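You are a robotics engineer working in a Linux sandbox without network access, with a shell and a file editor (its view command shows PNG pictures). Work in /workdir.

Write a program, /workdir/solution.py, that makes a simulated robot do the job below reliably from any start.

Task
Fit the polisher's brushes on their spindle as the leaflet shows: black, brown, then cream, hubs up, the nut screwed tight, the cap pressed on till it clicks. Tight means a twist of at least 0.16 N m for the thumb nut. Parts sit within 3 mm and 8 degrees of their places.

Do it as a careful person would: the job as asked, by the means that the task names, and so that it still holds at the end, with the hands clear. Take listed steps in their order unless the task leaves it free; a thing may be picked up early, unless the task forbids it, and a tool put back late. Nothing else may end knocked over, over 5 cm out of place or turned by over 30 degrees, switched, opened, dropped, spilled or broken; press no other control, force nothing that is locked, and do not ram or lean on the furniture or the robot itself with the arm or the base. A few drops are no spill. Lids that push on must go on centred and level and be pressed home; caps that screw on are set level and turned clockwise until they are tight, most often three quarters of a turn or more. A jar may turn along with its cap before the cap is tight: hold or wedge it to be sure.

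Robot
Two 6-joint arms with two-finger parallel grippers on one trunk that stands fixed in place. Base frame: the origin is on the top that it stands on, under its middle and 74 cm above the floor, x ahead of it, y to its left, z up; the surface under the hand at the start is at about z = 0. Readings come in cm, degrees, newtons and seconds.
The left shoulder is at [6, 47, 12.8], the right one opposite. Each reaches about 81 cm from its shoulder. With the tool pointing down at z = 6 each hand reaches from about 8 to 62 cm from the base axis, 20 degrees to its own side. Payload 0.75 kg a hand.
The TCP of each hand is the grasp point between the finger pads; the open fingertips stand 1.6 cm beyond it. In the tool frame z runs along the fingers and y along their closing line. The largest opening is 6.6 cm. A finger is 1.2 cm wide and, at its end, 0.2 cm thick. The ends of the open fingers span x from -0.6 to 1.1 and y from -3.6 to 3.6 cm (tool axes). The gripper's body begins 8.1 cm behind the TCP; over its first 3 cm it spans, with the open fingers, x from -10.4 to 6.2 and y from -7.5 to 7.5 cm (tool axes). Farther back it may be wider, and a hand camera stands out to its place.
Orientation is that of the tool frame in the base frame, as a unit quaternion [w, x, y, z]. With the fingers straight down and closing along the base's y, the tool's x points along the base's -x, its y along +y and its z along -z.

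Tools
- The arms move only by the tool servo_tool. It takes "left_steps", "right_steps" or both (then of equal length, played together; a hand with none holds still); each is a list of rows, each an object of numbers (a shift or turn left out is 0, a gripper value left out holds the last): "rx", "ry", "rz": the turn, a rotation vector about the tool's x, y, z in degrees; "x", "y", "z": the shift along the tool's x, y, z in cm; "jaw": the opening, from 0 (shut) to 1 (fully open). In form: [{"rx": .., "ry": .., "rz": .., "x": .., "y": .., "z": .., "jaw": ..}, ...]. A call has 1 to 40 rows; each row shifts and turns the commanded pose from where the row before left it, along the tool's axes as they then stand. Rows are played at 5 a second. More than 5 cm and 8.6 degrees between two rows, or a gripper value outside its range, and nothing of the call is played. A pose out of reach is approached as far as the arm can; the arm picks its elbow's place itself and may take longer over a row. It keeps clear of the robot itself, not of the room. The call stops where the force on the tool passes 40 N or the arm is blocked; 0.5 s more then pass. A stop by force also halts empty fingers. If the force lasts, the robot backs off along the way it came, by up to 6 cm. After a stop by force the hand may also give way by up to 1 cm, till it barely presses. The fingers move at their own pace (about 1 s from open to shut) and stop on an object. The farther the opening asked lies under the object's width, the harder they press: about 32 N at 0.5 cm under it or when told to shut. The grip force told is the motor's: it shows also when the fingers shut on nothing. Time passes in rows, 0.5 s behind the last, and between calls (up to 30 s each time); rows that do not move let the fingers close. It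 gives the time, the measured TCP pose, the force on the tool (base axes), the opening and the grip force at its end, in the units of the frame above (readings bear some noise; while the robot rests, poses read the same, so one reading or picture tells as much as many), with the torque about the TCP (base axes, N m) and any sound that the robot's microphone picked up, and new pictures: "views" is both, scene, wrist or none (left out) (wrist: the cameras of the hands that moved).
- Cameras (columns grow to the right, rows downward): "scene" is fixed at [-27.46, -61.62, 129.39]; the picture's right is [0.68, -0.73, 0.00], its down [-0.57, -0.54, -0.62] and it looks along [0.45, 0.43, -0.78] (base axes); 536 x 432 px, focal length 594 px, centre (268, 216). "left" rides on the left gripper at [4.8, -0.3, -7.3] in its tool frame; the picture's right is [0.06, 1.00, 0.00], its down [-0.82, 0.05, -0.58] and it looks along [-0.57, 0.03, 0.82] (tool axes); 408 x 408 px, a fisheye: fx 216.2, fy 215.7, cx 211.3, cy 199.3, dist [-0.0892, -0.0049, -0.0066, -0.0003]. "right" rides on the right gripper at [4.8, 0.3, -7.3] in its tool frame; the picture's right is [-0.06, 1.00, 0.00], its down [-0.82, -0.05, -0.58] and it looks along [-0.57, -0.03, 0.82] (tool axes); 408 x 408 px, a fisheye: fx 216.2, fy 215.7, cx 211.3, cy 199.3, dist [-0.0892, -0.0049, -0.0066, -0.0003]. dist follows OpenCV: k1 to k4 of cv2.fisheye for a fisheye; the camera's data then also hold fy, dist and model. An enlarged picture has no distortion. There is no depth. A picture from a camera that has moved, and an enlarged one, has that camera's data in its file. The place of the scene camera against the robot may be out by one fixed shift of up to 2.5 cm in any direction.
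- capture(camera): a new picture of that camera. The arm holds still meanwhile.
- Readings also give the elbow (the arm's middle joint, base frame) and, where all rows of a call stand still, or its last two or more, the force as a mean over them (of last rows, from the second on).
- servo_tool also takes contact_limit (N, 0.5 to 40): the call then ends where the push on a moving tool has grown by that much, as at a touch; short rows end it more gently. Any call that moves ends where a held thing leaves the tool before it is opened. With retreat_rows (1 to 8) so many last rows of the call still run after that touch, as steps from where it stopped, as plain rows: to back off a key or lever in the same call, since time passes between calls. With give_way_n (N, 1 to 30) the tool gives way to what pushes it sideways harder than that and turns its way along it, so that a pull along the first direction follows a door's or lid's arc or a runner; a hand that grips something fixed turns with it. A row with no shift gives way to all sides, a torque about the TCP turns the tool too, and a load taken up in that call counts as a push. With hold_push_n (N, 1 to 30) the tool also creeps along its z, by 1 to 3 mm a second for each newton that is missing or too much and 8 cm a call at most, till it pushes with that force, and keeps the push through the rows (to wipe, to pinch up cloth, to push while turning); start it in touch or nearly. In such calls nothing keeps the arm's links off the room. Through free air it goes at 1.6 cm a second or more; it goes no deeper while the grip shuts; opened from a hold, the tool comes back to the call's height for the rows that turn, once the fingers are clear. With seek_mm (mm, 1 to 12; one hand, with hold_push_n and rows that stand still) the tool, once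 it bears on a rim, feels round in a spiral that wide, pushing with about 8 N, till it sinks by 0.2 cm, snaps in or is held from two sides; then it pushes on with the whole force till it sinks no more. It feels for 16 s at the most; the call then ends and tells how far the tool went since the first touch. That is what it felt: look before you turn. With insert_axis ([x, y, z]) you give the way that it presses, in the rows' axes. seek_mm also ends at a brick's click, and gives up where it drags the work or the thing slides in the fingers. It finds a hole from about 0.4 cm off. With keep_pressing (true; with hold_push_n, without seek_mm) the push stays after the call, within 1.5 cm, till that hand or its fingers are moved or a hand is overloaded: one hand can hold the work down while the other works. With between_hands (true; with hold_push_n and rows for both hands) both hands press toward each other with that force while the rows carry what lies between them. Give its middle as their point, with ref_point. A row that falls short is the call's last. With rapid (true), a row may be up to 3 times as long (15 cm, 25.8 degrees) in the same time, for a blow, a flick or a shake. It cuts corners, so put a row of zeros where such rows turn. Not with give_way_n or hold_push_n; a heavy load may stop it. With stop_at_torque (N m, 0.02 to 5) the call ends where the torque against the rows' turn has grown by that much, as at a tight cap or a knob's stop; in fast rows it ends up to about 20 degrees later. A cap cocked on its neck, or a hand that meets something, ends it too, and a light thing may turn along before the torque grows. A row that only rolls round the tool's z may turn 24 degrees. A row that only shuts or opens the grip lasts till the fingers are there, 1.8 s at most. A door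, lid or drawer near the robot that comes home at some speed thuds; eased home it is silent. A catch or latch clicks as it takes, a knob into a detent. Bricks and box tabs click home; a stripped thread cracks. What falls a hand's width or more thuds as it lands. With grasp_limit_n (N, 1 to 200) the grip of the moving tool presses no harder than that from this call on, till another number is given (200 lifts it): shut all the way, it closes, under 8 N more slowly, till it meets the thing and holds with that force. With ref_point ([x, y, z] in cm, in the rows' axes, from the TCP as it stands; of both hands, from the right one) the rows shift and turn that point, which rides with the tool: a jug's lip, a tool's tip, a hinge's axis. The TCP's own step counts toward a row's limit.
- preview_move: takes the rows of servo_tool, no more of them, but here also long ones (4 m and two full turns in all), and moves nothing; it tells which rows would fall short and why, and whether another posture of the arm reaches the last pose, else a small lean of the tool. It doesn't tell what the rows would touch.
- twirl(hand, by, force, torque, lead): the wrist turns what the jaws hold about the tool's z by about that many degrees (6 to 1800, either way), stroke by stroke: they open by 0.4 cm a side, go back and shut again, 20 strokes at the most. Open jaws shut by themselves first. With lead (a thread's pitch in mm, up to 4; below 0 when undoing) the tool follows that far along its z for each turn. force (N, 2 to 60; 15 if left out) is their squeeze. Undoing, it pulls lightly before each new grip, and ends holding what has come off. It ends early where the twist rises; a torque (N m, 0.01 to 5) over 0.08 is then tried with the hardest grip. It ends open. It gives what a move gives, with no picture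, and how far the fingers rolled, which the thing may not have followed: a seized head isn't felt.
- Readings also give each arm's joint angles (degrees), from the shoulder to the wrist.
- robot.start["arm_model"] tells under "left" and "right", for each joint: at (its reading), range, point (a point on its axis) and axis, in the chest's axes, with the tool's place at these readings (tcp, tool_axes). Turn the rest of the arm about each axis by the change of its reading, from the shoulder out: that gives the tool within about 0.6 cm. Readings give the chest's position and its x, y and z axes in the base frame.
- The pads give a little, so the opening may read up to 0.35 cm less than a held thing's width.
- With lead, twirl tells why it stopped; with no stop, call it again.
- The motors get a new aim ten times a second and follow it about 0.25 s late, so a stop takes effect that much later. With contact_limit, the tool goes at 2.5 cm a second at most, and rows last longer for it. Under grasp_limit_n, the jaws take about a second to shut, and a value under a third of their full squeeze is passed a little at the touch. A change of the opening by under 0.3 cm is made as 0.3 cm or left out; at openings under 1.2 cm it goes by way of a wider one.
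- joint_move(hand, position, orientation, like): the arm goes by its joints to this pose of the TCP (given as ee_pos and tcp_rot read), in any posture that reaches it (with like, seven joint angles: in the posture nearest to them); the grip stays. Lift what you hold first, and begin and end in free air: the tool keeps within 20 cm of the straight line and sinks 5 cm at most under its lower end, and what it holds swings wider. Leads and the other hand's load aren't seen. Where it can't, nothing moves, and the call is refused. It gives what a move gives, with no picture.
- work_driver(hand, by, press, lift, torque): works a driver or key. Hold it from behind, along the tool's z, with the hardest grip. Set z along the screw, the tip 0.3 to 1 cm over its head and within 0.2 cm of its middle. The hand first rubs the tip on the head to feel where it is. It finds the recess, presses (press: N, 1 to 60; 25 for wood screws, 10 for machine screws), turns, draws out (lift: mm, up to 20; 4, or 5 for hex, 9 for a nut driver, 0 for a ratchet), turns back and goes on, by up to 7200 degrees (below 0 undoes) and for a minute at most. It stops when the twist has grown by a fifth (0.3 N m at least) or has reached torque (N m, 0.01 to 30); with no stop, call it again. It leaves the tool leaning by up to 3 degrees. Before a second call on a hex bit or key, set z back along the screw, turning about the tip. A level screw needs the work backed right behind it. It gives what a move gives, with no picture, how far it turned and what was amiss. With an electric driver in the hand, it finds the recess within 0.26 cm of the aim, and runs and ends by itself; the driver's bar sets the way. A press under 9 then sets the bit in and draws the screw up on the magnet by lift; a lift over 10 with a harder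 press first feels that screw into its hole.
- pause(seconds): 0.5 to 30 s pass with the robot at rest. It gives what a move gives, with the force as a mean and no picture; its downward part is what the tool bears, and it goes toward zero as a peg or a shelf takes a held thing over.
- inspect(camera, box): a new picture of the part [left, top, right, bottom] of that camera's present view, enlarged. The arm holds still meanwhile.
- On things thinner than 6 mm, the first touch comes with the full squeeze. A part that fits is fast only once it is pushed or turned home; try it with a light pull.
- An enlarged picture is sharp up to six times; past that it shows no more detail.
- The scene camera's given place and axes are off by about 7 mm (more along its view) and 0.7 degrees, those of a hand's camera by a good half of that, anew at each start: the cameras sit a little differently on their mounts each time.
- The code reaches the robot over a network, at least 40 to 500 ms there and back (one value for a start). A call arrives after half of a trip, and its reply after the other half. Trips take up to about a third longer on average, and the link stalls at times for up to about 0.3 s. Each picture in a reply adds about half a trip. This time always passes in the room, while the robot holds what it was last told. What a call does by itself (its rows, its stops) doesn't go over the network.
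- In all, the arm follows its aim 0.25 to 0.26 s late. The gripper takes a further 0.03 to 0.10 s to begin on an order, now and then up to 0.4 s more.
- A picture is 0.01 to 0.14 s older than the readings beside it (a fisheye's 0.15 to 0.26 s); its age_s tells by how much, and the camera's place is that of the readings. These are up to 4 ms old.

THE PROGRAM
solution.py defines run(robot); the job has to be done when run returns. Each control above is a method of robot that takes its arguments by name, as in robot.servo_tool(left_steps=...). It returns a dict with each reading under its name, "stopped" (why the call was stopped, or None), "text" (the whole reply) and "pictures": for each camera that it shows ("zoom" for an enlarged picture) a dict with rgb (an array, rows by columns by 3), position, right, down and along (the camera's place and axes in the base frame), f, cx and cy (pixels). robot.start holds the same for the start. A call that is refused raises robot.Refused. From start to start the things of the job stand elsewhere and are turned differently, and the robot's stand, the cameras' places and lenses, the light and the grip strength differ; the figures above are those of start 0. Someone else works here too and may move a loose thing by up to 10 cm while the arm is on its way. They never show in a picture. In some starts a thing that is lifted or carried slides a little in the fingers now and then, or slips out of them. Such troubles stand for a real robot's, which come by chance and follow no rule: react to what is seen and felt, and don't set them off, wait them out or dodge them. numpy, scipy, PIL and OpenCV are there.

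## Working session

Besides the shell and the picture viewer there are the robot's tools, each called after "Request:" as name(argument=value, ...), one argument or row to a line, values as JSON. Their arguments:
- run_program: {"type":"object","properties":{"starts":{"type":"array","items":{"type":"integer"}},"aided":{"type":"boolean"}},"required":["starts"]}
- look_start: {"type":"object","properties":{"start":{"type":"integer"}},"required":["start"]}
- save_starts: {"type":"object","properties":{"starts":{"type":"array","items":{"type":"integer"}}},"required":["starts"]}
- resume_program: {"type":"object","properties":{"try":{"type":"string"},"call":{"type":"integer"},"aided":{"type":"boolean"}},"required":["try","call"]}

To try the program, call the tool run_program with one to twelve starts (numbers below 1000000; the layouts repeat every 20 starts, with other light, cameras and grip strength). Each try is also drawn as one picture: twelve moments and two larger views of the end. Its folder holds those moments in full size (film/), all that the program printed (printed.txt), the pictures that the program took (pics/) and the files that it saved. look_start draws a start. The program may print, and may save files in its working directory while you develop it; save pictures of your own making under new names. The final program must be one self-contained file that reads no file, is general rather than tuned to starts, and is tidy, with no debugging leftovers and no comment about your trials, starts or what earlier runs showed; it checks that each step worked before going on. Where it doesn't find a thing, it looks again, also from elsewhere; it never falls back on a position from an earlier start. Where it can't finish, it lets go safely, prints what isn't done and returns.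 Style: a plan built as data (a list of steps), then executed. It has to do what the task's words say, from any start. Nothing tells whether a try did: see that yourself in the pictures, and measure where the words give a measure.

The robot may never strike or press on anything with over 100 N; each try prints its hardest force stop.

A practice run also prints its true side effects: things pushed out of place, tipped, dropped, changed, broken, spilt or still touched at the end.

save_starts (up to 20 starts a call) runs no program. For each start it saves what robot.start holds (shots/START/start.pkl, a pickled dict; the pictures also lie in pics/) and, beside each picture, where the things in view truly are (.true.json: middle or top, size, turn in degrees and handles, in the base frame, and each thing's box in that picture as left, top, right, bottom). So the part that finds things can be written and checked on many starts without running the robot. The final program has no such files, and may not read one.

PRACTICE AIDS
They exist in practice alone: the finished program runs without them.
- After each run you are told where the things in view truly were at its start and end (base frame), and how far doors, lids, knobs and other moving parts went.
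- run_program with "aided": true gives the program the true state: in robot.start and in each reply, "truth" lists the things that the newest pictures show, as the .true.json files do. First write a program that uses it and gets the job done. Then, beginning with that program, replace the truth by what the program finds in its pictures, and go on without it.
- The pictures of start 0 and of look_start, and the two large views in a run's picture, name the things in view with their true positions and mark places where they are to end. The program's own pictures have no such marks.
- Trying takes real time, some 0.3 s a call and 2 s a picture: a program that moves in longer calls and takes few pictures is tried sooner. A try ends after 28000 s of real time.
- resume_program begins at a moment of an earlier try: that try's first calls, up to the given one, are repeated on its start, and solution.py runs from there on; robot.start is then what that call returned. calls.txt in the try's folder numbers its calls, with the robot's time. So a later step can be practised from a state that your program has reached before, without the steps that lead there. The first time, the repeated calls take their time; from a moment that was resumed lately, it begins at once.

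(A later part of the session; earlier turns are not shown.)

Request:
run_program(
  starts=[100,101,102,103,104,105,106,107,108,109,110,111],
  aided=true,
)

```text
start 100: the program ran to its end; ended at 1497 s after 953 calls; force stops 2, the hardest at 43 N; side effects: none; picture: runs/030_start100/film.png
truly, at the start (base frame, cm): brush flange middle [15.5, 7.2, 0.5], turned 165.0 degrees; wheel brush middle [54.2, 12.6, 1.8], turned -71.0 degrees; spacer ring middle [43.5, 22.8, 0.6], turned 107.0 degrees; wheel brush middle [41.7, -16.9, 1.8], turned -144.0 degrees; spacer ring middle [54.2, -2.3, 0.6], turned 39.0 degrees; wheel brush middle [39.8, 37.0, 1.8], turned -168.0 degrees; brush flange middle [44.8, -29.4, 0.5], turned 19.0 degrees; ball bearing middle [16.0, -2.0, 0.5], turned 19.0 degrees; thumb nut middle [25.8, 21.1, 0.7], turned -137.0 degrees; end cap middle [29.6, 1.4, 0.8], turned 84.0 degrees
truly, at the end (base frame, cm): wheel brush middle [35.8, 1.0, 5.7], turned -90.0 degrees; spacer ring middle [35.8, 1.0, 12.9], turned 89.0 degrees; wheel brush middle [35.8, 1.0, 10.5], turned -149.0 degrees; wheel brush middle [35.8, 1.0, 15.3], turned 151.0 degrees; brush flange middle [35.8, 1.0, 17.5], turned -89.0 degrees; ball bearing middle [35.8, 1.0, 18.4], turned 40.0 degrees; thumb nut middle [35.8, 1.0, 19.7], turned 177.0 degrees; end cap middle [35.8, 1.0, 21.6], turned 32.0 degrees
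120 Mishap: stopped in row 8 (left hand): the held thing left the tool; the commanded pose is now the measured one.
200 Mishap: stopped in row 4 (left hand): the held thing left the tool; the commanded pose is now the measured one.
488 Mishap: stopped in row 12 (left hand): the held thing left the tool; the commanded pose is now the measured one.
949 All steps are done.
cpu 41 calls 953

start 101: the program ran to its end; ended at 1354 s after 778 calls; force stops 0; side effects: none; picture: runs/030_start101/film.png
truly, at the start (base frame, cm): brush flange middle [35.0, 24.8, 0.5], turned -35.0 degrees; wheel brush middle [20.7, 1.1, 1.8], turned -9.0 degrees; spacer ring middle [46.5, 4.0, 0.6], turned 164.0 degrees; wheel brush middle [26.1, -20.8, 1.8], turned 38.0 degrees; spacer ring middle [13.3, -14.2, 0.6], turned -119.0 degrees; wheel brush middle [15.2, 24.1, 1.8], turned 117.0 degrees; brush flange middle [38.4, -1.8, 0.5], turned -52.0 degrees; ball bearing middle [48.9, -1.7, 0.5], turned -22.0 degrees; thumb nut middle [43.3, -13.6, 0.7], turned -146.0 degrees; end cap middle [36.7, 5.7, 0.8], turned -14.0 degrees
truly, at the end (base frame, cm): brush flange middle [30.8, 1.0, 17.5], turned -30.0 degrees; wheel brush middle [30.8, 1.0, 5.7], turned 30.0 degrees; wheel brush middle [30.8, 1.0, 10.5], turned 35.0 degrees; wheel brush middle [30.8, 1.0, 15.3], turned 88.0 degrees; ball bearing middle [30.8, 1.0, 18.4], turned -13.0 degrees; thumb nut middle [30.8, 1.0, 19.7], turned -125.0 degrees; end cap middle [30.8, 1.0, 21.6], turned 118.0 degrees
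774 All steps are done.
cpu 38 calls 778

start 102: the program ran to its end; ended at 25296 s after 10906 calls; force stops 0; side effects: none; picture: runs/030_start102/film.png
truly, at the start (base frame, cm): brush flange middle [26.3, 30.9, 0.5], turned -127.0 degrees; wheel brush middle [44.8, 30.7, 1.8], turned -104.0 degrees; spacer ring middle [23.8, 6.4, 0.6], turned 144.0 degrees; wheel brush middle [28.9, -18.0, 1.8], turned 11.0 degrees; spacer ring middle [47.1, 8.4, 0.6], turned -34.0 degrees; wheel brush middle [14.2, 20.8, 1.8], turned 88.0 degrees; brush flange middle [46.9, -35.7, 0.5], turned -14.0 degrees; ball bearing middle [25.9, -8.1, 0.5], turned 90.0 degrees; thumb nut middle [39.8, -9.0, 0.7], turned 102.0 degrees; end cap middle [46.2, -2.4, 0.8], turned 42.0 degrees
truly, at the end (base frame, cm): brush flange middle [26.3, 30.9, 0.5], turned -127.0 degrees; wheel brush middle [44.8, 30.7, 1.8], turned -104.0 degrees; spacer ring middle [23.8, 6.4, 0.6], turned 144.0 degrees; wheel brush middle [28.9, -18.0, 1.8], turned 11.0 degrees; spacer ring middle [47.1, 8.4, 0.6], turned -34.0 degrees; wheel brush middle [14.2, 20.8, 1.8], turned 88.0 degrees; brush flange middle [46.9, -35.7, 0.5], turned -14.0 degrees; ball bearing middle [25.9, -8.1, 0.5], turned 90.0 degrees; thumb nut middle [32.2, 29.2, 0.7], turned 26.0 degrees; end cap middle [46.2, -2.4, 0.8], turned 42.0 degrees
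67 Mishap: stopped in row 24 (left hand): the held thing left the tool; the commanded pose is now the measured one.
514 Mishap: a pose is out of reach.
3998 Mishap: the thumb nut was not found.
4192 Mishap: a pose is out of reach.
7473 Mishap: the thumb nut was not found.
8208 Mishap: a pose is out of reach.
8752 Mishap: a pose is out of reach.
10899 Mishap: a pose is out of reach.
10899 Not done: move aside what lies too near the spindle; fit the lower flange; fit the black brush; fit the lower spacer; fit the brown brush; fit the upper spacer; fit the cream brush; fit the upper flange; fit the bearing; press the bearing home; set the thumb nut on; screw the thumb nut tight; set the cap on; press the cap till it clicks.
cpu 3934 calls 10903

start 103: the program ran to its end; ended at 1306 s after 736 calls; force stops 2, the hardest at 42 N; side effects: none; picture: runs/030_start103/film.png
truly, at the start (base frame, cm): brush flange middle [14.9, 29.2, 0.5], turned -46.0 degrees; wheel brush middle [43.6, 30.5, 1.8], turned 117.0 degrees; spacer ring middle [31.0, 33.2, 0.6], turned -11.0 degrees; wheel brush middle [50.3, 3.3, 1.8], turned -52.0 degrees; spacer ring middle [30.6, -30.9, 0.6], turned -26.0 degrees; wheel brush middle [10.2, 14.8, 1.8], turned -65.0 degrees; brush flange middle [32.9, -2.1, 0.5], turned 15.0 degrees; ball bearing middle [28.3, 8.9, 0.5], turned 3.0 degrees; thumb nut middle [18.6, -6.0, 0.7], turned -41.0 degrees; end cap middle [23.6, 2.3, 0.8], turned 179.0 degrees
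truly, at the end (base frame, cm): brush flange middle [35.8, 11.0, 17.5], turned -90.0 degrees; wheel brush middle [35.8, 11.0, 5.7], turned 90.0 degrees; wheel brush middle [35.8, 11.0, 10.5], turned -29.0 degrees; spacer ring middle [35.8, 11.0, 12.9], turned 30.0 degrees; wheel brush middle [35.8, 11.0, 15.3], turned -31.0 degrees; ball bearing middle [35.8, 11.0, 18.4], turned -2.0 degrees; thumb nut middle [35.8, 11.0, 19.7], turned -14.0 degrees; end cap middle [35.8, 11.0, 21.6], turned -161.0 degrees
732 All steps are done.
cpu 24 calls 736

start 104: the program ran to its end; ended at 1214 s after 681 calls; force stops 1, the hardest at 43 N; side effects: none; picture: runs/030_start104/film.png
truly, at the start (base frame, cm): brush flange middle [20.3, 7.3, 0.5], turned -36.0 degrees; wheel brush middle [50.8, 25.4, 1.8], turned 107.0 degrees; spacer ring middle [39.0, 28.6, 0.6], turned 103.0 degrees; wheel brush middle [41.4, -7.3, 1.8], turned 119.0 degrees; spacer ring middle [29.7, 3.0, 0.6], turned 134.0 degrees; wheel brush middle [49.2, 47.5, 1.8], turned 73.0 degrees; brush flange middle [38.8, -20.5, 0.5], turned 117.0 degrees; ball bearing middle [12.6, 24.4, 0.5], turned -163.0 degrees; thumb nut middle [47.7, 9.2, 0.7], turned 49.0 degrees; end cap middle [33.8, 26.2, 0.8], turned 35.0 degrees
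truly, at the end (base frame, cm): wheel brush middle [30.8, 16.0, 5.7], turned 90.0 degrees; spacer ring middle [30.8, 16.0, 12.9], turned 90.0 degrees; wheel brush middle [30.8, 16.0, 10.5], turned 92.0 degrees; spacer ring middle [30.8, 16.0, 8.1], turned 94.0 degrees; wheel brush middle [30.8, 16.0, 15.3], turned 30.0 degrees; brush flange middle [30.8, 16.0, 17.5], turned 150.0 degrees; ball bearing middle [30.8, 16.0, 18.4], turned -141.0 degrees; thumb nut middle [30.8, 16.0, 19.7], turned 73.0 degrees; end cap middle [30.8, 16.0, 21.6], turned 66.0 degrees
298 Mishap: the flange is not where it was.
677 All steps are done.
cpu 25 calls 681

start 105: the program ran to its end; ended at 1192 s after 815 calls; force stops 0; side effects: none; picture: runs/030_start105/film.png
truly, at the start (base frame, cm): brush flange middle [31.8, -3.7, 0.5], turned -5.0 degrees; wheel brush middle [42.0, 3.5, 1.8], turned -173.0 degrees; spacer ring middle [12.8, 20.5, 0.6], turned 143.0 degrees; wheel brush middle [48.8, -10.3, 1.8], turned -92.0 degrees; spacer ring middle [37.1, -15.3, 0.6], turned 66.0 degrees; wheel brush middle [25.1, 46.8, 1.8], turned -169.0 degrees; brush flange middle [23.2, -21.9, 0.5], turned 7.0 degrees; ball bearing middle [16.4, -6.7, 0.5], turned -156.0 degrees; thumb nut middle [26.1, 19.7, 0.7], turned 82.0 degrees; end cap middle [18.5, -12.0, 0.8], turned 91.0 degrees
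truly, at the end (base frame, cm): wheel brush middle [30.8, 6.0, 5.7], turned -150.0 degrees; wheel brush middle [30.8, 6.0, 10.5], turned -89.0 degrees; wheel brush middle [30.8, 6.0, 15.3], turned 151.0 degrees; brush flange middle [30.8, 6.0, 17.5], turned 29.0 degrees; ball bearing middle [30.8, 6.0, 18.4], turned -131.0 degrees; thumb nut middle [30.8, 6.0, 19.7], turned 94.0 degrees; end cap middle [30.8, 6.0, 21.6], turned 111.0 degrees
88 Mishap: stopped in row 5 (left hand): the held thing left the tool; the commanded pose is now the measured one.
127 Mishap: the flange is not in the fingers.
206 Mishap: stopped in row 5 (left hand): the held thing left the tool; the commanded pose is now the measured one.
811 All steps are done.
cpu 37 calls 815

start 106: the program ran to its end; ended at 1382 s after 737 calls; force stops 1, the hardest at 42 N; side effects: none; picture: runs/030_start106/film.png
truly, at the start (base frame, cm): brush flange middle [17.5, 20.5, 0.5], turned 147.0 degrees; wheel brush middle [41.7, 25.0, 1.8], turned -22.0 degrees; spacer ring middle [3.5, 19.4, 0.6], turned -124.0 degrees; wheel brush middle [50.5, 9.4, 1.8], turned -70.0 degrees; spacer ring middle [32.7, -1.5, 0.6], turned 53.0 degrees; wheel brush middle [27.4, 45.7, 1.8], turned -163.0 degrees; brush flange middle [29.6, 21.3, 0.5], turned 62.0 degrees; ball bearing middle [22.1, -23.4, 0.5], turned 57.0 degrees; thumb nut middle [20.2, -8.9, 0.7], turned -129.0 degrees; end cap middle [14.2, 32.8, 0.8], turned -112.0 degrees
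truly, at the end (base frame, cm): brush flange middle [30.8, 11.0, 17.5], turned 151.0 degrees; wheel brush middle [30.8, 11.0, 5.7], turned -30.0 degrees; wheel brush middle [30.8, 11.0, 10.5], turned -90.0 degrees; wheel brush middle [30.8, 11.0, 15.3], turned 148.0 degrees; ball bearing middle [30.8, 11.0, 18.4], turned 75.0 degrees; thumb nut middle [30.8, 11.0, 19.7], turned -107.0 degrees; end cap middle [30.8, 11.0, 21.6], turned -100.0 degrees
348 Mishap: the bearing is not where it was.
733 All steps are done.
cpu 28 calls 737

start 107: the program ran to its end; ended at 1276 s after 699 calls; force stops 1, the hardest at 42 N; side effects: none; picture: runs/030_start107/film.png
truly, at the start (base frame, cm): brush flange middle [23.7, 9.6, 0.5], turned -81.0 degrees; wheel brush middle [42.0, 29.0, 1.8], turned -38.0 degrees; spacer ring middle [17.4, 27.3, 0.6], turned -111.0 degrees; wheel brush middle [50.5, 0.5, 1.8], turned 17.0 degrees; spacer ring middle [30.3, -21.4, 0.6], turned -38.0 degrees; wheel brush middle [37.4, 49.6, 1.8], turned -58.0 degrees; brush flange middle [11.1, 1.1, 0.5], turned -78.0 degrees; ball bearing middle [36.2, -16.5, 0.5], turned -47.0 degrees; thumb nut middle [16.5, 18.1, 0.7], turned 41.0 degrees; end cap middle [47.1, 9.8, 0.8], turned 52.0 degrees
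truly, at the end (base frame, cm): wheel brush middle [35.8, 11.0, 5.7], turned -90.0 degrees; wheel brush middle [35.8, 11.0, 10.5], turned 29.0 degrees; spacer ring middle [35.8, 11.0, 12.9], turned 30.0 degrees; wheel brush middle [35.8, 11.0, 15.3], turned -88.0 degrees; brush flange middle [35.8, 11.0, 17.5], turned -27.0 degrees; ball bearing middle [35.8, 11.0, 18.4], turned -40.0 degrees; thumb nut middle [35.8, 11.0, 19.7], turned 84.0 degrees; end cap middle [35.8, 11.0, 21.6], turned 125.0 degrees
695 All steps are done.
cpu 24 calls 699

start 108: the program ran to its end; ended at 1327 s after 797 calls; force stops 2, the hardest at 41 N; side effects: none; picture: runs/030_start108/film.png
truly, at the start (base frame, cm): brush flange middle [48.2, 5.4, 0.5], turned 94.0 degrees; wheel brush middle [52.9, 23.6, 1.8], turned -14.0 degrees; spacer ring middle [23.5, 9.5, 0.6], turned 70.0 degrees; wheel brush middle [26.1, -28.0, 1.8], turned -33.0 degrees; spacer ring middle [45.0, -1.5, 0.6], turned 171.0 degrees; wheel brush middle [32.8, 20.1, 1.8], turned 111.0 degrees; brush flange middle [22.9, 2.8, 0.5], turned 173.0 degrees; ball bearing middle [34.0, -8.9, 0.5], turned 15.0 degrees; thumb nut middle [20.7, -6.6, 0.7], turned -101.0 degrees; end cap middle [28.1, -10.6, 0.8], turned -41.0 degrees; leaflet middle [62.3, -34.4, 13.3], turned -102.0 degrees
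truly, at the end (base frame, cm): brush flange middle [30.8, 1.0, 17.5], turned 89.0 degrees; wheel brush middle [30.8, 1.0, 5.7], turned -32.0 degrees; wheel brush middle [30.8, 1.0, 10.5], turned 29.0 degrees; wheel brush middle [30.8, 1.0, 15.3], turned 91.0 degrees; ball bearing middle [30.8, 1.0, 18.4], turned -49.0 degrees; thumb nut middle [30.8, 1.0, 19.7], turned -72.0 degrees; end cap middle [30.8, 1.0, 21.6], turned -46.0 degrees; leaflet middle [62.3, -34.4, 13.3], turned -102.0 degrees
793 All steps are done.
cpu 28 calls 797

start 109: the program ran to its end; ended at 1072 s after 691 calls; force stops 8, the hardest at 58 N; side effects: none; picture: runs/030_start109/film.png
truly, at the start (base frame, cm): brush flange middle [23.0, -2.1, 0.5], turned 37.0 degrees; wheel brush middle [40.9, 15.7, 1.8], turned -155.0 degrees; spacer ring middle [28.5, 21.8, 0.6], turned 32.0 degrees; wheel brush middle [46.8, -28.0, 1.8], turned -63.0 degrees; spacer ring middle [14.5, 0.0, 0.6], turned 58.0 degrees; wheel brush middle [22.9, 38.4, 1.8], turned 39.0 degrees; brush flange middle [25.3, -28.6, 0.5], turned -89.0 degrees; ball bearing middle [25.5, 12.3, 0.5], turned -23.0 degrees; thumb nut middle [44.1, -12.3, 0.7], turned 8.0 degrees; end cap middle [57.0, 21.3, 0.8], turned 149.0 degrees
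truly, at the end (base frame, cm): wheel brush middle [35.8, 1.0, 5.7], turned -149.0 degrees; wheel brush middle [35.8, 1.0, 10.5], turned -27.0 degrees; wheel brush middle [35.8, 1.0, 15.3], turned 31.0 degrees; brush flange middle [35.8, 1.0, 17.5], turned -30.0 degrees; ball bearing middle [35.8, 1.0, 18.4], turned -14.0 degrees; thumb nut middle [35.8, 1.0, 19.9], turned -133.0 degrees; end cap middle [57.0, 21.3, 0.8], turned 149.0 degrees
92 Mishap: stopped in row 5 (left hand): the held thing left the tool; the commanded pose is now the measured one.
680 Mishap: the nut is not in the fingers.
681 Mishap: stopped in row 4 (left hand): the force on the tool passed its limit at 40 N (the readings are from after the stop); the commanded pose is now the measured one.
682 Mishap: stopped in row 3 (left hand): the force on the tool passed its limit at 58 N (the readings are from after the stop); the commanded pose is now the measured one.
683 Mishap: stopped in row 3 (left hand): the force on the tool passed its limit at 45 N (the readings are from after the stop); the commanded pose is now the measured one.
684 Mishap: stopped in row 3 (left hand): the force on the tool passed its limit at 50 N (the readings are from after the stop); the commanded pose is now the measured one.
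685 Mishap: stopped in row 3 (left hand): the force on the tool passed its limit at 43 N (the readings are from after the stop); the commanded pose is now the measured one.
686 Mishap: stopped in row 3 (left hand): the force on the tool passed its limit at 47 N (the readings are from after the stop); the commanded pose is now the measured one.
687 Mishap: stopped in row 3 (left hand): the force on the tool passed its limit at 58 N (the readings are from after the stop); the commanded pose is now the measured one.
687 Not done: screw the thumb nut tight; set the cap on; press the cap till it clicks.
cpu 28 calls 691

start 110: the program ran to its end; ended at 1183 s after 710 calls; force stops 1, the hardest at 41 N; side effects: none; picture: runs/030_start110/film.png
truly, at the start (base frame, cm): brush flange middle [28.0, 6.4, 0.5], turned -177.0 degrees; wheel brush middle [49.3, -1.8, 1.8], turned 114.0 degrees; spacer ring middle [45.3, 10.8, 0.6], turned -92.0 degrees; wheel brush middle [42.4, -25.3, 1.8], turned 163.0 degrees; spacer ring middle [8.1, -25.6, 0.6], turned 7.0 degrees; wheel brush middle [38.6, 31.5, 1.8], turned -71.0 degrees; brush flange middle [47.4, -37.5, 0.5], turned 144.0 degrees; ball bearing middle [22.5, -20.6, 0.5], turned 125.0 degrees; thumb nut middle [15.0, 10.7, 0.7], turned -113.0 degrees; end cap middle [13.6, -23.5, 0.8], turned 110.0 degrees
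truly, at the end (base frame, cm): wheel brush middle [30.8, -9.0, 5.7], turned 150.0 degrees; spacer ring middle [30.8, -9.0, 8.1], turned -149.0 degrees; wheel brush middle [30.8, -9.0, 10.5], turned -149.0 degrees; wheel brush middle [30.8, -9.0, 15.3], turned -151.0 degrees; brush flange middle [30.8, -9.0, 17.5], turned -148.0 degrees; ball bearing middle [30.8, -9.0, 18.4], turned 131.0 degrees; thumb nut middle [30.8, -9.0, 19.7], turned -141.0 degrees; end cap middle [30.8, -9.0, 21.6], turned 110.0 degrees
706 All steps are done.
cpu 24 calls 710

start 111: the program ran to its end; ended at 1616 s after 1017 calls; force stops 0; side effects: none; picture: runs/030_start111/film.png
truly, at the start (base frame, cm): brush flange middle [48.9, 12.7, 0.5], turned 73.0 degrees; wheel brush middle [43.0, 25.4, 1.8], turned 2.0 degrees; spacer ring middle [26.7, 8.0, 0.6], turned -82.0 degrees; wheel brush middle [42.5, -4.4, 1.8], turned -61.0 degrees; spacer ring middle [15.2, 17.3, 0.6], turned 76.0 degrees; wheel brush middle [36.0, 46.7, 1.8], turned -154.0 degrees; brush flange middle [49.8, -18.7, 0.5], turned -112.0 degrees; ball bearing middle [16.3, -0.4, 0.5], turned -120.0 degrees; thumb nut middle [33.6, 22.8, 0.7], turned -168.0 degrees; end cap middle [42.2, 7.6, 0.8], turned 149.0 degrees
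truly, at the end (base frame, cm): wheel brush middle [35.8, 11.0, 5.7], turned -30.0 degrees; spacer ring middle [35.8, 11.0, 8.1], turned -90.0 degrees; wheel brush middle [35.8, 11.0, 10.5], turned -89.0 degrees; spacer ring middle [35.8, 11.0, 12.9], turned 91.0 degrees; wheel brush middle [35.8, 11.0, 15.3], turned 150.0 degrees; brush flange middle [35.8, 11.0, 17.5], turned -90.0 degrees; ball bearing middle [35.8, 11.0, 18.4], turned -70.0 degrees; thumb nut middle [35.8, 11.0, 19.7], turned -174.0 degrees; end cap middle [35.8, 11.0, 21.6], turned -93.0 degrees
214 Mishap: stopped in row 4 (left hand): the held thing left the tool; the commanded pose is now the measured one.
341 Mishap: stopped in row 9 (left hand): the held thing left the tool; the commanded pose is now the measured one.
482 Mishap: the bearing is not in the fingers.
681 Mishap: the bearing was not found.
1013 All steps are done.
cpu 96 calls 1017
```

```bash
cd /workdir; head -75 runs/030_start102/notes.txt | cut -c1-250 | grep -v ' tip ' ; ls -la runs/030_start102 | head; df -h /workdir | tail -1
```

```text
[0]     relax [29.94 46.98 31.46]
[1]     relax [ 29.94 -47.03  31.5 ]
[2] tour left 7 ['flange', 'black brush', 'spacer', 'brown brush', 'spacer', 'cream brush', 'flange', 'bearing', 'thumb nut', 'cap']
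[18] tour right 7 ['flange', 'black brush', 'spacer', 'brown brush', 'spacer', 'cream brush', 'flange', 'bearing', 'thumb nut', 'cap']
[34] survey 14 [('flange', 5), ('flange', 5), ('black brush', 5), ('brown brush', 6), ('cream brush', 2), ('spacer', 6), ('spacer', 6), ('bearing', 6), ('thumb nut', 6), ('cap', 4), ('spindle', 8)] [36.05  0.98  0.  ]
[46] spindle [36.12  1.02  0.  ] -0.1 left 55.0 [array([-0.05, -0.  , -0.28, -0.35, -1.36, -2.65, -0.17,  0.09, -0.14,  0.31,  0.17, -0.54,  0.14, -0.62, -0.09]), array([-0.68,  0.09, -0.1 ,  1.31,  1.13, -0.07,  0.17, -0.09,  0.06,  0.58,  0.27, -0.
[49] pick thumb nut left [40.03 -8.99  0.  ] lean 50 slant 50 swing 56 
[54]   close thumb nut [40.03 -8.99  0.  ] -> [40.14 -8.89  0.01] tilt 0.0 q 0.74 ([39.8, -9.0, 0.7], 102.0, 0)
[58]     settle 0.21
[59]     settle 0.08
[60]   take 3.21 33.1 in tool [-0.06  0.    1.12] [-2.9  6.4  4. ]
[62] put thumb nut left [34. 18.  0.]
[64]    ! servo_tool stopped in row 24 (left hand): the held thing left the tool; the commanded pose is now the measured one thud 
[66]    AFTERDROP []
[66]     relax [33.16 21.94 19.56]
[67] PRINT Mishap: stopped in row 24 (left hand): the held thing left the tool; the commanded pose is now the measured one.
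[79]   strangers 3 [(array([58.02, -6.84]), np.float64(2.8), ['flange', 'thumb nut']), (array([56.2 , -8.98]), np.float64(2.3), ['flange']), (array([4.39, 4.38]), np.float64(2.2), ['flange', 'thumb nut']), (array([6.25, 1.5 ]), np.float64(1.1), ['thu
[86]   fallen flange [58.02 -6.84  0.  ] 2.85 2 -> [54.76 -7.6   2.96] tilt 78.8 head 10 q 0.29 ([46.9, -35.7, 0.5], -14.0, 0)
[86]   fallen thumb nut [58.02 -6.84  0.  ] 2.85 2 -> [55.16 -7.01  1.7 ] tilt 90.0 head 15 q 0.2 ([32.2, 29.2, 0.7], 26.0, 0)
[97]   fallen flange [56.2  -8.98  0.  ] 2.27 3 -> [ 54.9  -11.05   2.43] tilt 73.5 head 9 q 0.28 ([46.9, -35.7, 0.5], -14.0, 0)
[108]   fallen flange [4.39 4.38 0.  ] 2.19 3 -> [1.88 5.69 1.82] tilt 104.8 head 79 q 0.26 ([26.3, 30.9, 0.5], -127.0, 0)
[108]   fallen thumb nut [4.39 4.38 0.  ] 2.19 3 -> [2.1  4.37 1.31] tilt 104.2 head 75 q 0.3 ([32.2, 29.2, 0.7], 26.0, 0)
[118]   fallen thumb nut [6.25 1.5  0.  ] 1.14 3 -> [5.22 0.98 1.7 ] tilt 90.0 head 0 q 0.19 ([32.2, 29.2, 0.7], 26.0, 0)
[118] tour left 7 ['flange', 'thumb nut']
[133]   strangers 10 [(array([63.63, -5.73]), 6.0, ['flange']), (array([ -6.87, -20.65]), np.float64(2.3), ['flange', 'thumb nut'])]
[142]   fallen flange [63.63 -5.73  0.  ] 6.0 2 -> [66.17 -3.83  2.96] tilt 84.0 head 107 q 0.23 ([46.9, -35.7, 0.5], -14.0, 0)
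[152]   fallen flange [ -6.87 -20.65   0.  ] 2.3 3 -> [ -6.38 -22.01   2.5 ] tilt 90.0 head 0 q 0.13 ([46.9, -35.7, 0.5], -14.0, 0)
[152]   fallen thumb nut [ -6.87 -20.65   0.  ] 2.3 3 -> [ -6.7  -21.49   1.7 ] tilt 90.0 head 0 q 0.18 ([32.2, 29.2, 0.7], 26.0, 0)
[152] tour right 7 ['flange', 'thumb nut']
[168]   strangers 17 [(array([59.22, -6.47]), np.float64(2.9), ['flange', 'thumb nut']), (array([68.49, -4.54]), np.float64(3.2), ['flange', 'thumb nut']), (array([68.  , -8.81]), np.float64(1.7), ['flange', 'thumb nut']), (array([ 65.6 , -21.66]), n
[183]   fallen flange [68.   -8.81  0.  ] 1.65 2 -> [ 68.82 -10.97   2.11] tilt 85.6 head 103 q 0.24 ([46.9, -35.7, 0.5], -14.0, 0)
[183]   fallen thumb nut [68.   -8.81  0.  ] 1.65 2 -> [ 66.44 -10.23   1.7 ] tilt 90.0 head 105 q 0.15 ([32.2, 29.2, 0.7], 26.0, 0)
[193]   fallen flange [ 65.6  -21.66   0.  ] 2.05 3 -> [ 67.55 -23.36   0.45] tilt 0.0 head 0 q 0.11 ([46.9, -35.7, 0.5], -14.0, 0)
[193]   fallen thumb nut [ 65.6  -21.66   0.  ] 2.05 3 -> [ 67.33 -23.57   1.53] tilt 78.6 head 123 q 0.13 ([32.2, 29.2, 0.7], 26.0, 0)
[202]   fallen flange [71.65 -5.83  0.  ] 2.37 2 -> [71.55 -6.61  2.46] tilt 89.1 head 103 q 0.08 ([46.9, -35.7, 0.5], -14.0, 0)
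[202]   fallen thumb nut [71.65 -5.83  0.  ] 2.37 2 -> [71.52 -8.24  1.32] tilt 90.0 head 99 q 0.11 ([32.2, 29.2, 0.7], 26.0, 0)
[223]   fallen flange [ 69.38 -33.04   0.  ] 1.36 3 -> [ 69.36 -31.84   2.44] tilt 98.9 head 85 q 0.15 ([46.9, -35.7, 0.5], -14.0, 0)
[234]   fallen thumb nut [ -8.88 -32.62   0.  ] 1.24 3 -> [-10.11 -34.09   1.44] tilt 104.2 head 89 q 0.07 ([32.2, 29.2, 0.7], 26.0, 0)
[242]   fallen flange [ 71.47 -36.41   0.  ] 1.95 2 -> [ 69.81 -36.8    0.45] tilt 0.0 head 0 q 0.11 ([46.9, -35.7, 0.5], -14.0, 0)
[249]   fallen flange [ 78.59 -33.81   0.  ] 2.24 2 -> [ 78.55 -32.25   2.5 ] tilt 90.0 head 75 q 0.1 ([46.9, -35.7, 0.5], -14.0, 0)
[265]   fallen flange [36.12  1.02  0.35] 6.5 3 -> [36.18  4.2   2.17] tilt 108.7 head 92 q 0.38 ([26.3, 30.9, 0.5], -127.0, 0)
[265]   fallen thumb nut [36.12  1.02  0.35] 6.5 3 -> [36.8   0.5   1.05] tilt 0.0 head 0 q 0.31 ([32.2, 29.2, 0.7], 26.0, 0)
[275]   fallen flange [45.32 30.69  2.25] 5.2 3 -> [47.63 34.36  2.7 ] tilt 0.0 head 0 q 0.2 ([26.3, 30.9, 0.5], -127.0, 0)
[275]   fallen thumb nut [45.32 30.69  2.25] 5.2 3 -> [45.2  30.69  2.95] tilt 0.0 head 0 q 0.39 ([32.2, 29.2, 0.7], 26.0, 0)
[286]   fallen flange [ 29.1  -17.95   2.25] 5.2 3 -> [ 32.47 -15.41   2.7 ] tilt 0.0 head 0 q 0.22 ([46.9, -35.7, 0.5], -14.0, 0)
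[286]   fallen thumb nut [ 29.1  -17.95   2.25] 5.2 3 -> [ 29.15 -18.03   2.95] tilt 0.0 head 0 q 0.42 ([32.2, 29.2, 0.7], 26.0, 0)
[297]   fallen flange [14.63 20.88  2.25] 5.2 3 -> [17.1  24.71  2.7 ] tilt 0.0 head 0 q 0.2 ([26.3, 30.9, 0.5], -127.0, 0)
[297]   fallen thumb nut [14.63 20.88  2.25] 5.2 3 -> [14.55 20.88  2.95] tilt 0.0 head 0 q 0.44 ([32.2, 29.2, 0.7], 26.0, 0)
[297] tour left 7 ['flange', 'thumb nut']
[312]   strangers 24 [(array([59.55, -6.36]), np.float64(3.1), ['flange', 'cream brush', 'thumb nut']), (array([68.35, -4.64]), np.float64(3.1), ['flange', 'cream brush', 'thumb nut']), (array([19.19, 76.47]), np.float64(3.0), ['flange', 'cream brush
[327]   fallen flange [59.55 -6.36  0.  ] 3.11 4 -> [56.17 -5.91  2.5 ] tilt 90.0 head 105 q 0.15 ([46.9, -35.7, 0.5], -14.0, 0)
[327]   fallen cream brush [59.55 -6.36  0.  ] 3.11 4 -> [61.28 -3.45  5.25] tilt 90.0 head -90 q 0.16 ([28.9, -18.0, 1.8], 11.0, 0)
[327]   fallen thumb nut [59.55 -6.36  0.  ] 3.11 4 -> [55.89 -8.43  1.7 ] tilt 90.0 head 15 q 0.14 ([32.2, 29.2, 0.7], 26.0, 0)
[338]   fallen flange [19.19 76.47  0.  ] 2.95 3 -> [21.64 76.47  2.5 ] tilt 90.0 head 90 q 0.16 ([26.3, 30.9, 0.5], -127.0, 0)
[338]   fallen cream brush [19.19 76.47  0.  ] 2.95 3 -> [21.05 77.71  5.25] tilt 90.0 head 90 q 0.16 ([44.8, 30.7, 1.8], -104.0, 0)
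[338]   fallen thumb nut [19.19 76.47  0.  ] 2.95 3 -> [22.24 76.76  1.7 ] tilt 90.0 head 90 q 0.21 ([32.2, 29.2, 0.7], 26.0, 0)
[349]   fallen cream brush [ 64.5  -38.06   0.  ] 6.0 3 -> [ 61.29 -40.17   5.25] tilt 90.0 head -45 q 0.12 ([28.9, -18.0, 1.8], 11.0, 0)
[360]   fallen thumb nut [14.35 79.91  0.  ] 1.37 3 -> [12.73 80.85  1.7 ] tilt 90.0 head 30 q 0.16 ([32.2, 29.2, 0.7], 26.0, 0)
[370]   fallen thumb nut [11.44 76.23  0.  ] 1.26 3 -> [13.38 76.59  1.35] tilt 78.5 head 90 q 0.3 ([32.2, 29.2, 0.7], 26.0, 0)
[370] tour right 7 ['flange', 'cream brush', 'thumb nut']
[386]   strangers 31 [(array([59.55, -6.42]), np.float64(3.1), ['flange', 'cream brush', 'thumb nut']), (array([68.84, -4.31]), np.float64(2.7), ['flange', 'cream brush', 'thumb nut']), (array([19.19, 76.47]), np.float64(3.0), ['flange', 'cream brush
[397]   fallen flange [-6.3  -4.95  0.  ] 1.54 2 -> [-7.77 -4.9   2.1 ] tilt 88.5 head 8 q 0.21 ([26.3, 30.9, 0.5], -127.0, 0)
[397]   fallen thumb nut [-6.3  -4.95  0.  ] 1.54 2 -> [-8.02 -5.24  1.84] tilt 90.0 head 9 q 0.2 ([32.2, 29.2, 0.7], 26.0, 0)
[419]   fallen flange [ -1.31 -55.93   0.  ] 1.71 3 -> [ -0.59 -55.04   2.92] tilt 98.9 head 45 q 0.2 ([46.9, -35.7, 0.5], -14.0, 0)
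[419]   fallen thumb nut [ -1.31 -55.93   0.  ] 1.71 3 -> [ -0.51 -56.01   1.16] tilt 108.2 head 46 q 0.23 ([32.2, 29.2, 0.7], 26.0, 0)
total 1536228
drwxr-xr-x   4 agent agent       4096 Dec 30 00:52 .
drwxr-xr-x 109 agent agent       4096 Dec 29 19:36 ..
-rw-r--r--   1 agent agent     274255 Jan  1  1970 calls.txt
drwxr-xr-x   2 agent agent       4096 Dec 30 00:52 film
-rw-r--r--   1 agent agent    1441314 Jan  1  1970 film.png
-rw-r--r--   1 agent agent 1570715313 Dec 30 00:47 log.pkl
-rw-r--r--   1 agent agent     304367 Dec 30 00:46 notes.txt
drwxr-xr-x   2 agent agent     241664 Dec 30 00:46 pics
-rw-r--r--   1 agent agent        752 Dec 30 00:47 printed.txt
/dev/vda        252G   11G   71G  13% /
```

```bash
cd /workdir; tail -62 runs/030_start109/notes.txt | cut -c1-200; grep -h -B2 ABSENT runs/030_start*/notes.txt | grep height | awk '{for(i=1;i<=NF;i++) if($i=="q") print $3, $(i+1)}' | sort -k2 -n -r | head -20; grep -h ABSENT runs/030_start*/notes.txt | grep -v None
```

```text
[530]   height bearing 18.0 -> 17.78 q 0.7 ([35.8, 1.0, 18.4], -14.0, 0)
[534]   height thumb nut 19.9 -> 19.17 q 0.13 ([41.8, 29.9, 0.7], 42.0, 0)
[535]   height thumb nut 19.35 -> 16.93 q 0.38 ([41.8, 29.9, 0.7], 42.0, 0)
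[535] ABSENT thumb nut 16.926000000000002
[536] pick thumb nut left [42. 30.  0.] lean 30 slant 30 swing -16 
[541]   close thumb nut [42. 30.  0.] -> [41.99 29.83 -0.01] tilt 0.0 q 0.76 ([41.8, 29.9, 0.7], 42.0, 0)
[545]     settle 0.31
[547]     settle 0.07
[548]   take 3.28 32.9 in tool [0.14 0.   1.07] [ 2.5 -0.7 -0.3]
[553]   held thumb nut d [-0.04  0.16  0.12] at [36.33  1.11 23.69] tilt 1.1 yaw 45.0 q 0.81 ([36.3, 1.2, 24.4], 23.0, 1)
[559]     settle 0.14
[561]   sink 21.5 0.0 [0. 0.] True [ 0.03  0.02 21.33] [ 0.8 -0.8  1.6]
[562]   sink 21.1 0 [0 0] True [-0.03  0.02 20.74] [ 1.3 -1.3  1. ]
[563]   held thumb nut d [-0.02 -0.01 -0.04] at [35.82  0.95 20.7 ] tilt 0.1 yaw 44.2 q 0.77 ([35.8, 1.1, 21.4], 22.0, 0)
[565]   sink 19.95 0 [0 0] True [ 0.01 -0.05 19.9 ] [-1.2  1.6  8.2]
[565]     relax [35.86  0.73 20.9 ] swing 0 [-1.2  1.6  8.2] [0.16 0.11 0.06]
[569]   height thumb nut 19.9 -> 19.96 q 0.63 ([35.8, 1.0, 20.6], 22.0, 0)
[577]     settle 0.08
[579]     relax [35.82  0.87 19.91] swing -56 [-4.5  5.7 -0.5] [-0.02 -0.11  0.1 ]
[583]     settle 0.08
[585]     relax [35.79  0.79 20.03] swing -55 [-4.1  5.5  0. ] [ 0.04 -0.03  0.08]
[591]     settle 0.35
[593]     relax [35.78  0.76 20.38] swing -55 [-0.4 -0.5  1.9] [ 0.17 -0.03 -0.01]
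[599]     settle 0.22
[601]     relax [35.89  0.96 19.86] swing -55 [-5.9  8.7 -1. ] [-0.06 -0.07  0.13]
[607]     settle 0.05
[609]     relax [35.83  0.87 20.02] swing -55 [-6.7  8.4 -5.2] [ 0.03 -0.07  0.08]
[615]     settle 0.27
[617]     relax [35.85  0.93 20.44] swing -54 [-6.8  8.4  0.6] [-0.08 -0.04  0.06]
[623]     settle 0.07
[625]     relax [35.83  0.84 19.88] swing -55 [-3.2  3.5  0.3] [ 0.   -0.14  0.07]
[631]     settle 0.15
[633]     relax [35.88  0.94 20.04] swing -55 [-5.3  5.9 -0.1] [-0.1  -0.29  0.07]
[637]     settle 0.03
[639]     relax [35.83  0.81 20.01] swing -55 [-4.3  5.9 -0.1] [-0.04 -0.17  0.07]
[644]     settle 0.07
[646]     relax [35.88  0.96 20.02] swing -56 [-6.5  7.5 -0.2] [-0.03 -0.24  0.1 ]
[652]     settle 0.04
[654]     relax [35.78  0.77 20.02] swing -55 [-4.3  5.2 -0.4] [-0.17 -0.1   0.12]
[659]     settle 0.09
[661]     relax [35.83  0.82 19.97] swing -56 [-4.8  4.8 -0.3] [-0.24 -0.17  0.04]
[665]     settle 0.09
[667]     relax [35.84  0.89 19.89] swing -56 [-4.9  4.2  0.1] [-0.17 -0.04  0.14]
[671]     settle 0.02
[673]     relax [35.86  0.9  19.96] swing -55 [-3.6  4.9 -0.5] [ 0.04 -0.11  0.08]
[679]     settle 0.98
[680] PRINT Mishap: the nut is not in the fingers.
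[681]    ! servo_tool stopped in row 4 (left hand): the force on the tool passed its limit at 40 N (the readings are from after the stop); the commanded pose is now the measured one None 
[681] PRINT Mishap: stopped in row 4 (left hand): the force on the tool passed its limit at 40 N (the readings are from after the stop); the commanded pose is now the measured one.
[682]    ! servo_tool stopped in row 3 (left hand): the force on the tool passed its limit at 58 N (the readings are from after the stop); the commanded pose is now the measured one None 
[682] PRINT Mishap: stopped in row 3 (left hand): the force on the tool passed its limit at 58 N (the readings are from after the stop); the commanded pose is now the measured one.
[683]    ! servo_tool stopped in row 3 (left hand): the force on the tool passed its limit at 45 N (the readings are from after the stop); the commanded pose is now the measured one None 
[683] PRINT Mishap: stopped in row 3 (left hand): the force on the tool passed its limit at 45 N (the readings are from after the stop); the commanded pose is now the measured one.
[684]    ! servo_tool stopped in row 3 (left hand): the force on the tool passed its limit at 50 N (the readings are from after the stop); the commanded pose is now the measured one None 
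[684] PRINT Mishap: stopped in row 3 (left hand): the force on the tool passed its limit at 50 N (the readings are from after the stop); the commanded pose is now the measured one.
[685]    ! servo_tool stopped in row 3 (left hand): the force on the tool passed its limit at 43 N (the readings are from after the stop); the commanded pose is now the measured one None 
[685] PRINT Mishap: stopped in row 3 (left hand): the force on the tool passed its limit at 43 N (the readings are from after the stop); the commanded pose is now the measured one.
[686]    ! servo_tool stopped in row 3 (left hand): the force on the tool passed its limit at 47 N (the readings are from after the stop); the commanded pose is now the measured one None 
[686] PRINT Mishap: stopped in row 3 (left hand): the force on the tool passed its limit at 47 N (the readings are from after the stop); the commanded pose is now the measured one.
[687]    ! servo_tool stopped in row 3 (left hand): the force on the tool passed its limit at 58 N (the readings are from after the stop); the commanded pose is now the measured one None 
[687] PRINT Mishap: stopped in row 3 (left hand): the force on the tool passed its limit at 58 N (the readings are from after the stop); the commanded pose is now the measured one.
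[687] PRINT Not done: screw the thumb nut tight; set the cap on; press the cap till it clicks.
thumb 0.43
thumb 0.4
thumb 0.39
thumb 0.39
thumb 0.39
thumb 0.38
thumb 0.38
thumb 0.36
thumb 0.36
thumb 0.35
flange 0.35
flange 0.34
thumb 0.33
black 0.33
flange 0.32
flange 0.31
spacer 0.3
flange 0.3
flange 0.3
flange 0.3
[144] ABSENT flange 2.3694119199999997
[701] ABSENT thumb nut 17.006000000000004
[499] ABSENT thumb nut 16.879857679999997
[499] ABSENT thumb nut 17.02938808
[447] ABSENT thumb nut 16.999205600000003
[565] ABSENT thumb nut 16.878585976
[451] ABSENT thumb nut 17.03
[50] ABSENT flange 2.29687912
[324] ABSENT flange 16.605512000000004
[463] ABSENT thumb nut 16.917785976
[306] ABSENT spacer 16.782792079200007
[553] ABSENT thumb nut 17.013615576000003
[117] ABSENT flange 2.4375560800000002
[389] ABSENT flange 16.758000000000003
[535] ABSENT thumb nut 16.926000000000002
[467] ABSENT thumb nut 17.002792264000007
[114] ABSENT black brush 17.93340632
[405] ABSENT flange 16.643928000000002
[776] ABSENT thumb nut 16.777992000000005
```

```bash
cd /workdir; rm runs/030_start102/log.pkl; ls runs/030_start102/pics | head -70 | tr '\n' ' '; sed -n 60,82p runs/030_start102/calls.txt | cut -c1-160; cat dev/sheet.py; grep -h ' height ' runs/02[67]_start*/notes.txt | awk '{for(i=1;i<=NF;i++) if($i=="q") print $3, $(i+1)}' | sort -k2 -n | head -24 | tr '\n' ';'
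```

```text
000_left.json 000_left.png 000_right.json 000_right.png 000_scene.json 000_scene.png 007_left.json 007_left.png 010_left.json 010_left.png 012_left.json 012_left.png 015_left.json 015_left.png 017_left.json 017_left.png 020_left.json 020_left.png 022_left.json 022_left.png 027_right.json 027_right.png 030_right.json 030_right.png 032_right.json 032_right.png 035_right.json 035_right.png 037_right.json 037_right.png 040_right.json 040_right.png 042_right.json 042_right.png 048_zoom.json 048_zoom.png 050_zoom.json 050_zoom.png 052_zoom.json 052_zoom.png 055_zoom.json 055_zoom.png 057_zoom.json 057_zoom.png 066_left.json 066_left.png 067_zoom.json 067_zoom.png 082_scene.json 082_scene.png 092_left.json 092_left.png 095_left.json 095_left.png 097_left.json 097_left.png 10003_zoom.json 10003_zoom.png 10005_zoom.json 10005_zoom.png 10007_zoom.json 10007_zoom.png 10013_zoom.json 10013_zoom.png 10015_zoom.json 10015_zoom.png 10017_zoom.json 10017_zoom.png 1001_right.json 1001_right.png 60 112.2 s servo_tool
61 113.9 s servo_tool
62 115.4 s servo_tool
63 117.9 s servo_tool
64 123.2 s servo_tool
65 124.9 s pause
66 125.1 s capture
67 126.1 s joint_move
68 127.6 s servo_tool
69 130.0 s servo_tool
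70 131.1 s servo_tool
71 131.3 s preview_move
72 131.6 s preview_move
73 131.7 s preview_move
74 135.2 s servo_tool
75 135.4 s capture
76 138.7 s servo_tool
77 138.9 s capture
78 144.5 s servo_tool
79 144.7 s capture
80 145.8 s servo_tool
81 146.0 s preview_move
82 146.2 s preview_move
import sys, glob, os, numpy as np
from PIL import Image, ImageDraw
def sheet(files,out,c=4,sz=None):
    ims=[]
    for f in files:
        if isinstance(f,str): im=Image.open(f).convert('RGB'); name=f.split('/')[-1][:-4]
        else: im=Image.fromarray(f[1]); name=f[0]
        if sz: im.thumbnail((sz,sz))
        ImageDraw.Draw(im).text((3,3),name,fill=(255,255,0)); ims.append(im)
    w=max(i.width for i in ims); h=max(i.height for i in ims)
    S=Image.new('RGB',(w*min(c,len(ims)),h*((len(ims)+c-1)//c)))
    for k,i in enumerate(ims): S.paste(i,(k%c*w,k//c*h))
    if os.path.exists(out): os.remove(out)
    S.save(out)
if __name__=='__main__':
    a=sys.argv[1].split('_'); run=glob.glob(f'runs/{int(a[0]):03d}_'+(f'start{a[1]}' if len(a)>1 else '*'))[0]
    ids=[]
    for a in sys.argv[2].split(','):
        if '-' in a: x,y=a.split('-'); ids+=range(int(x),int(y)+1)
        else: ids.append(int(a))
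    fs=[f for i in ids for f in sorted(glob.glob(f'{run}/pics/{i:03d}_*.png'))]
    sheet(fs,'dev/s.png',int(sys.argv[3]) if len(sys.argv)>3 else 4,int(sys.argv[4]) if len(sys.argv)>4 else None)
brown 0.3;brown 0.32;brown 0.35;brown 0.37;cream 0.37;brown 0.38;cream 0.38;cream 0.39;cream 0.39;brown 0.4;cream 0.4;brown 0.41;cream 0.41;black 0.42;brown 0.42;cream 0.42;cream 0.42;cream 0.43;brown 0.44;cream 0.44;flange 0.44;black 0.45;brown 0.45;brown 0.45;
```

```bash
cd /workdir; python3 dev/sheet.py 30_102 10,12,66,82,92,95,97 4 408
```

```text
(no output)
```

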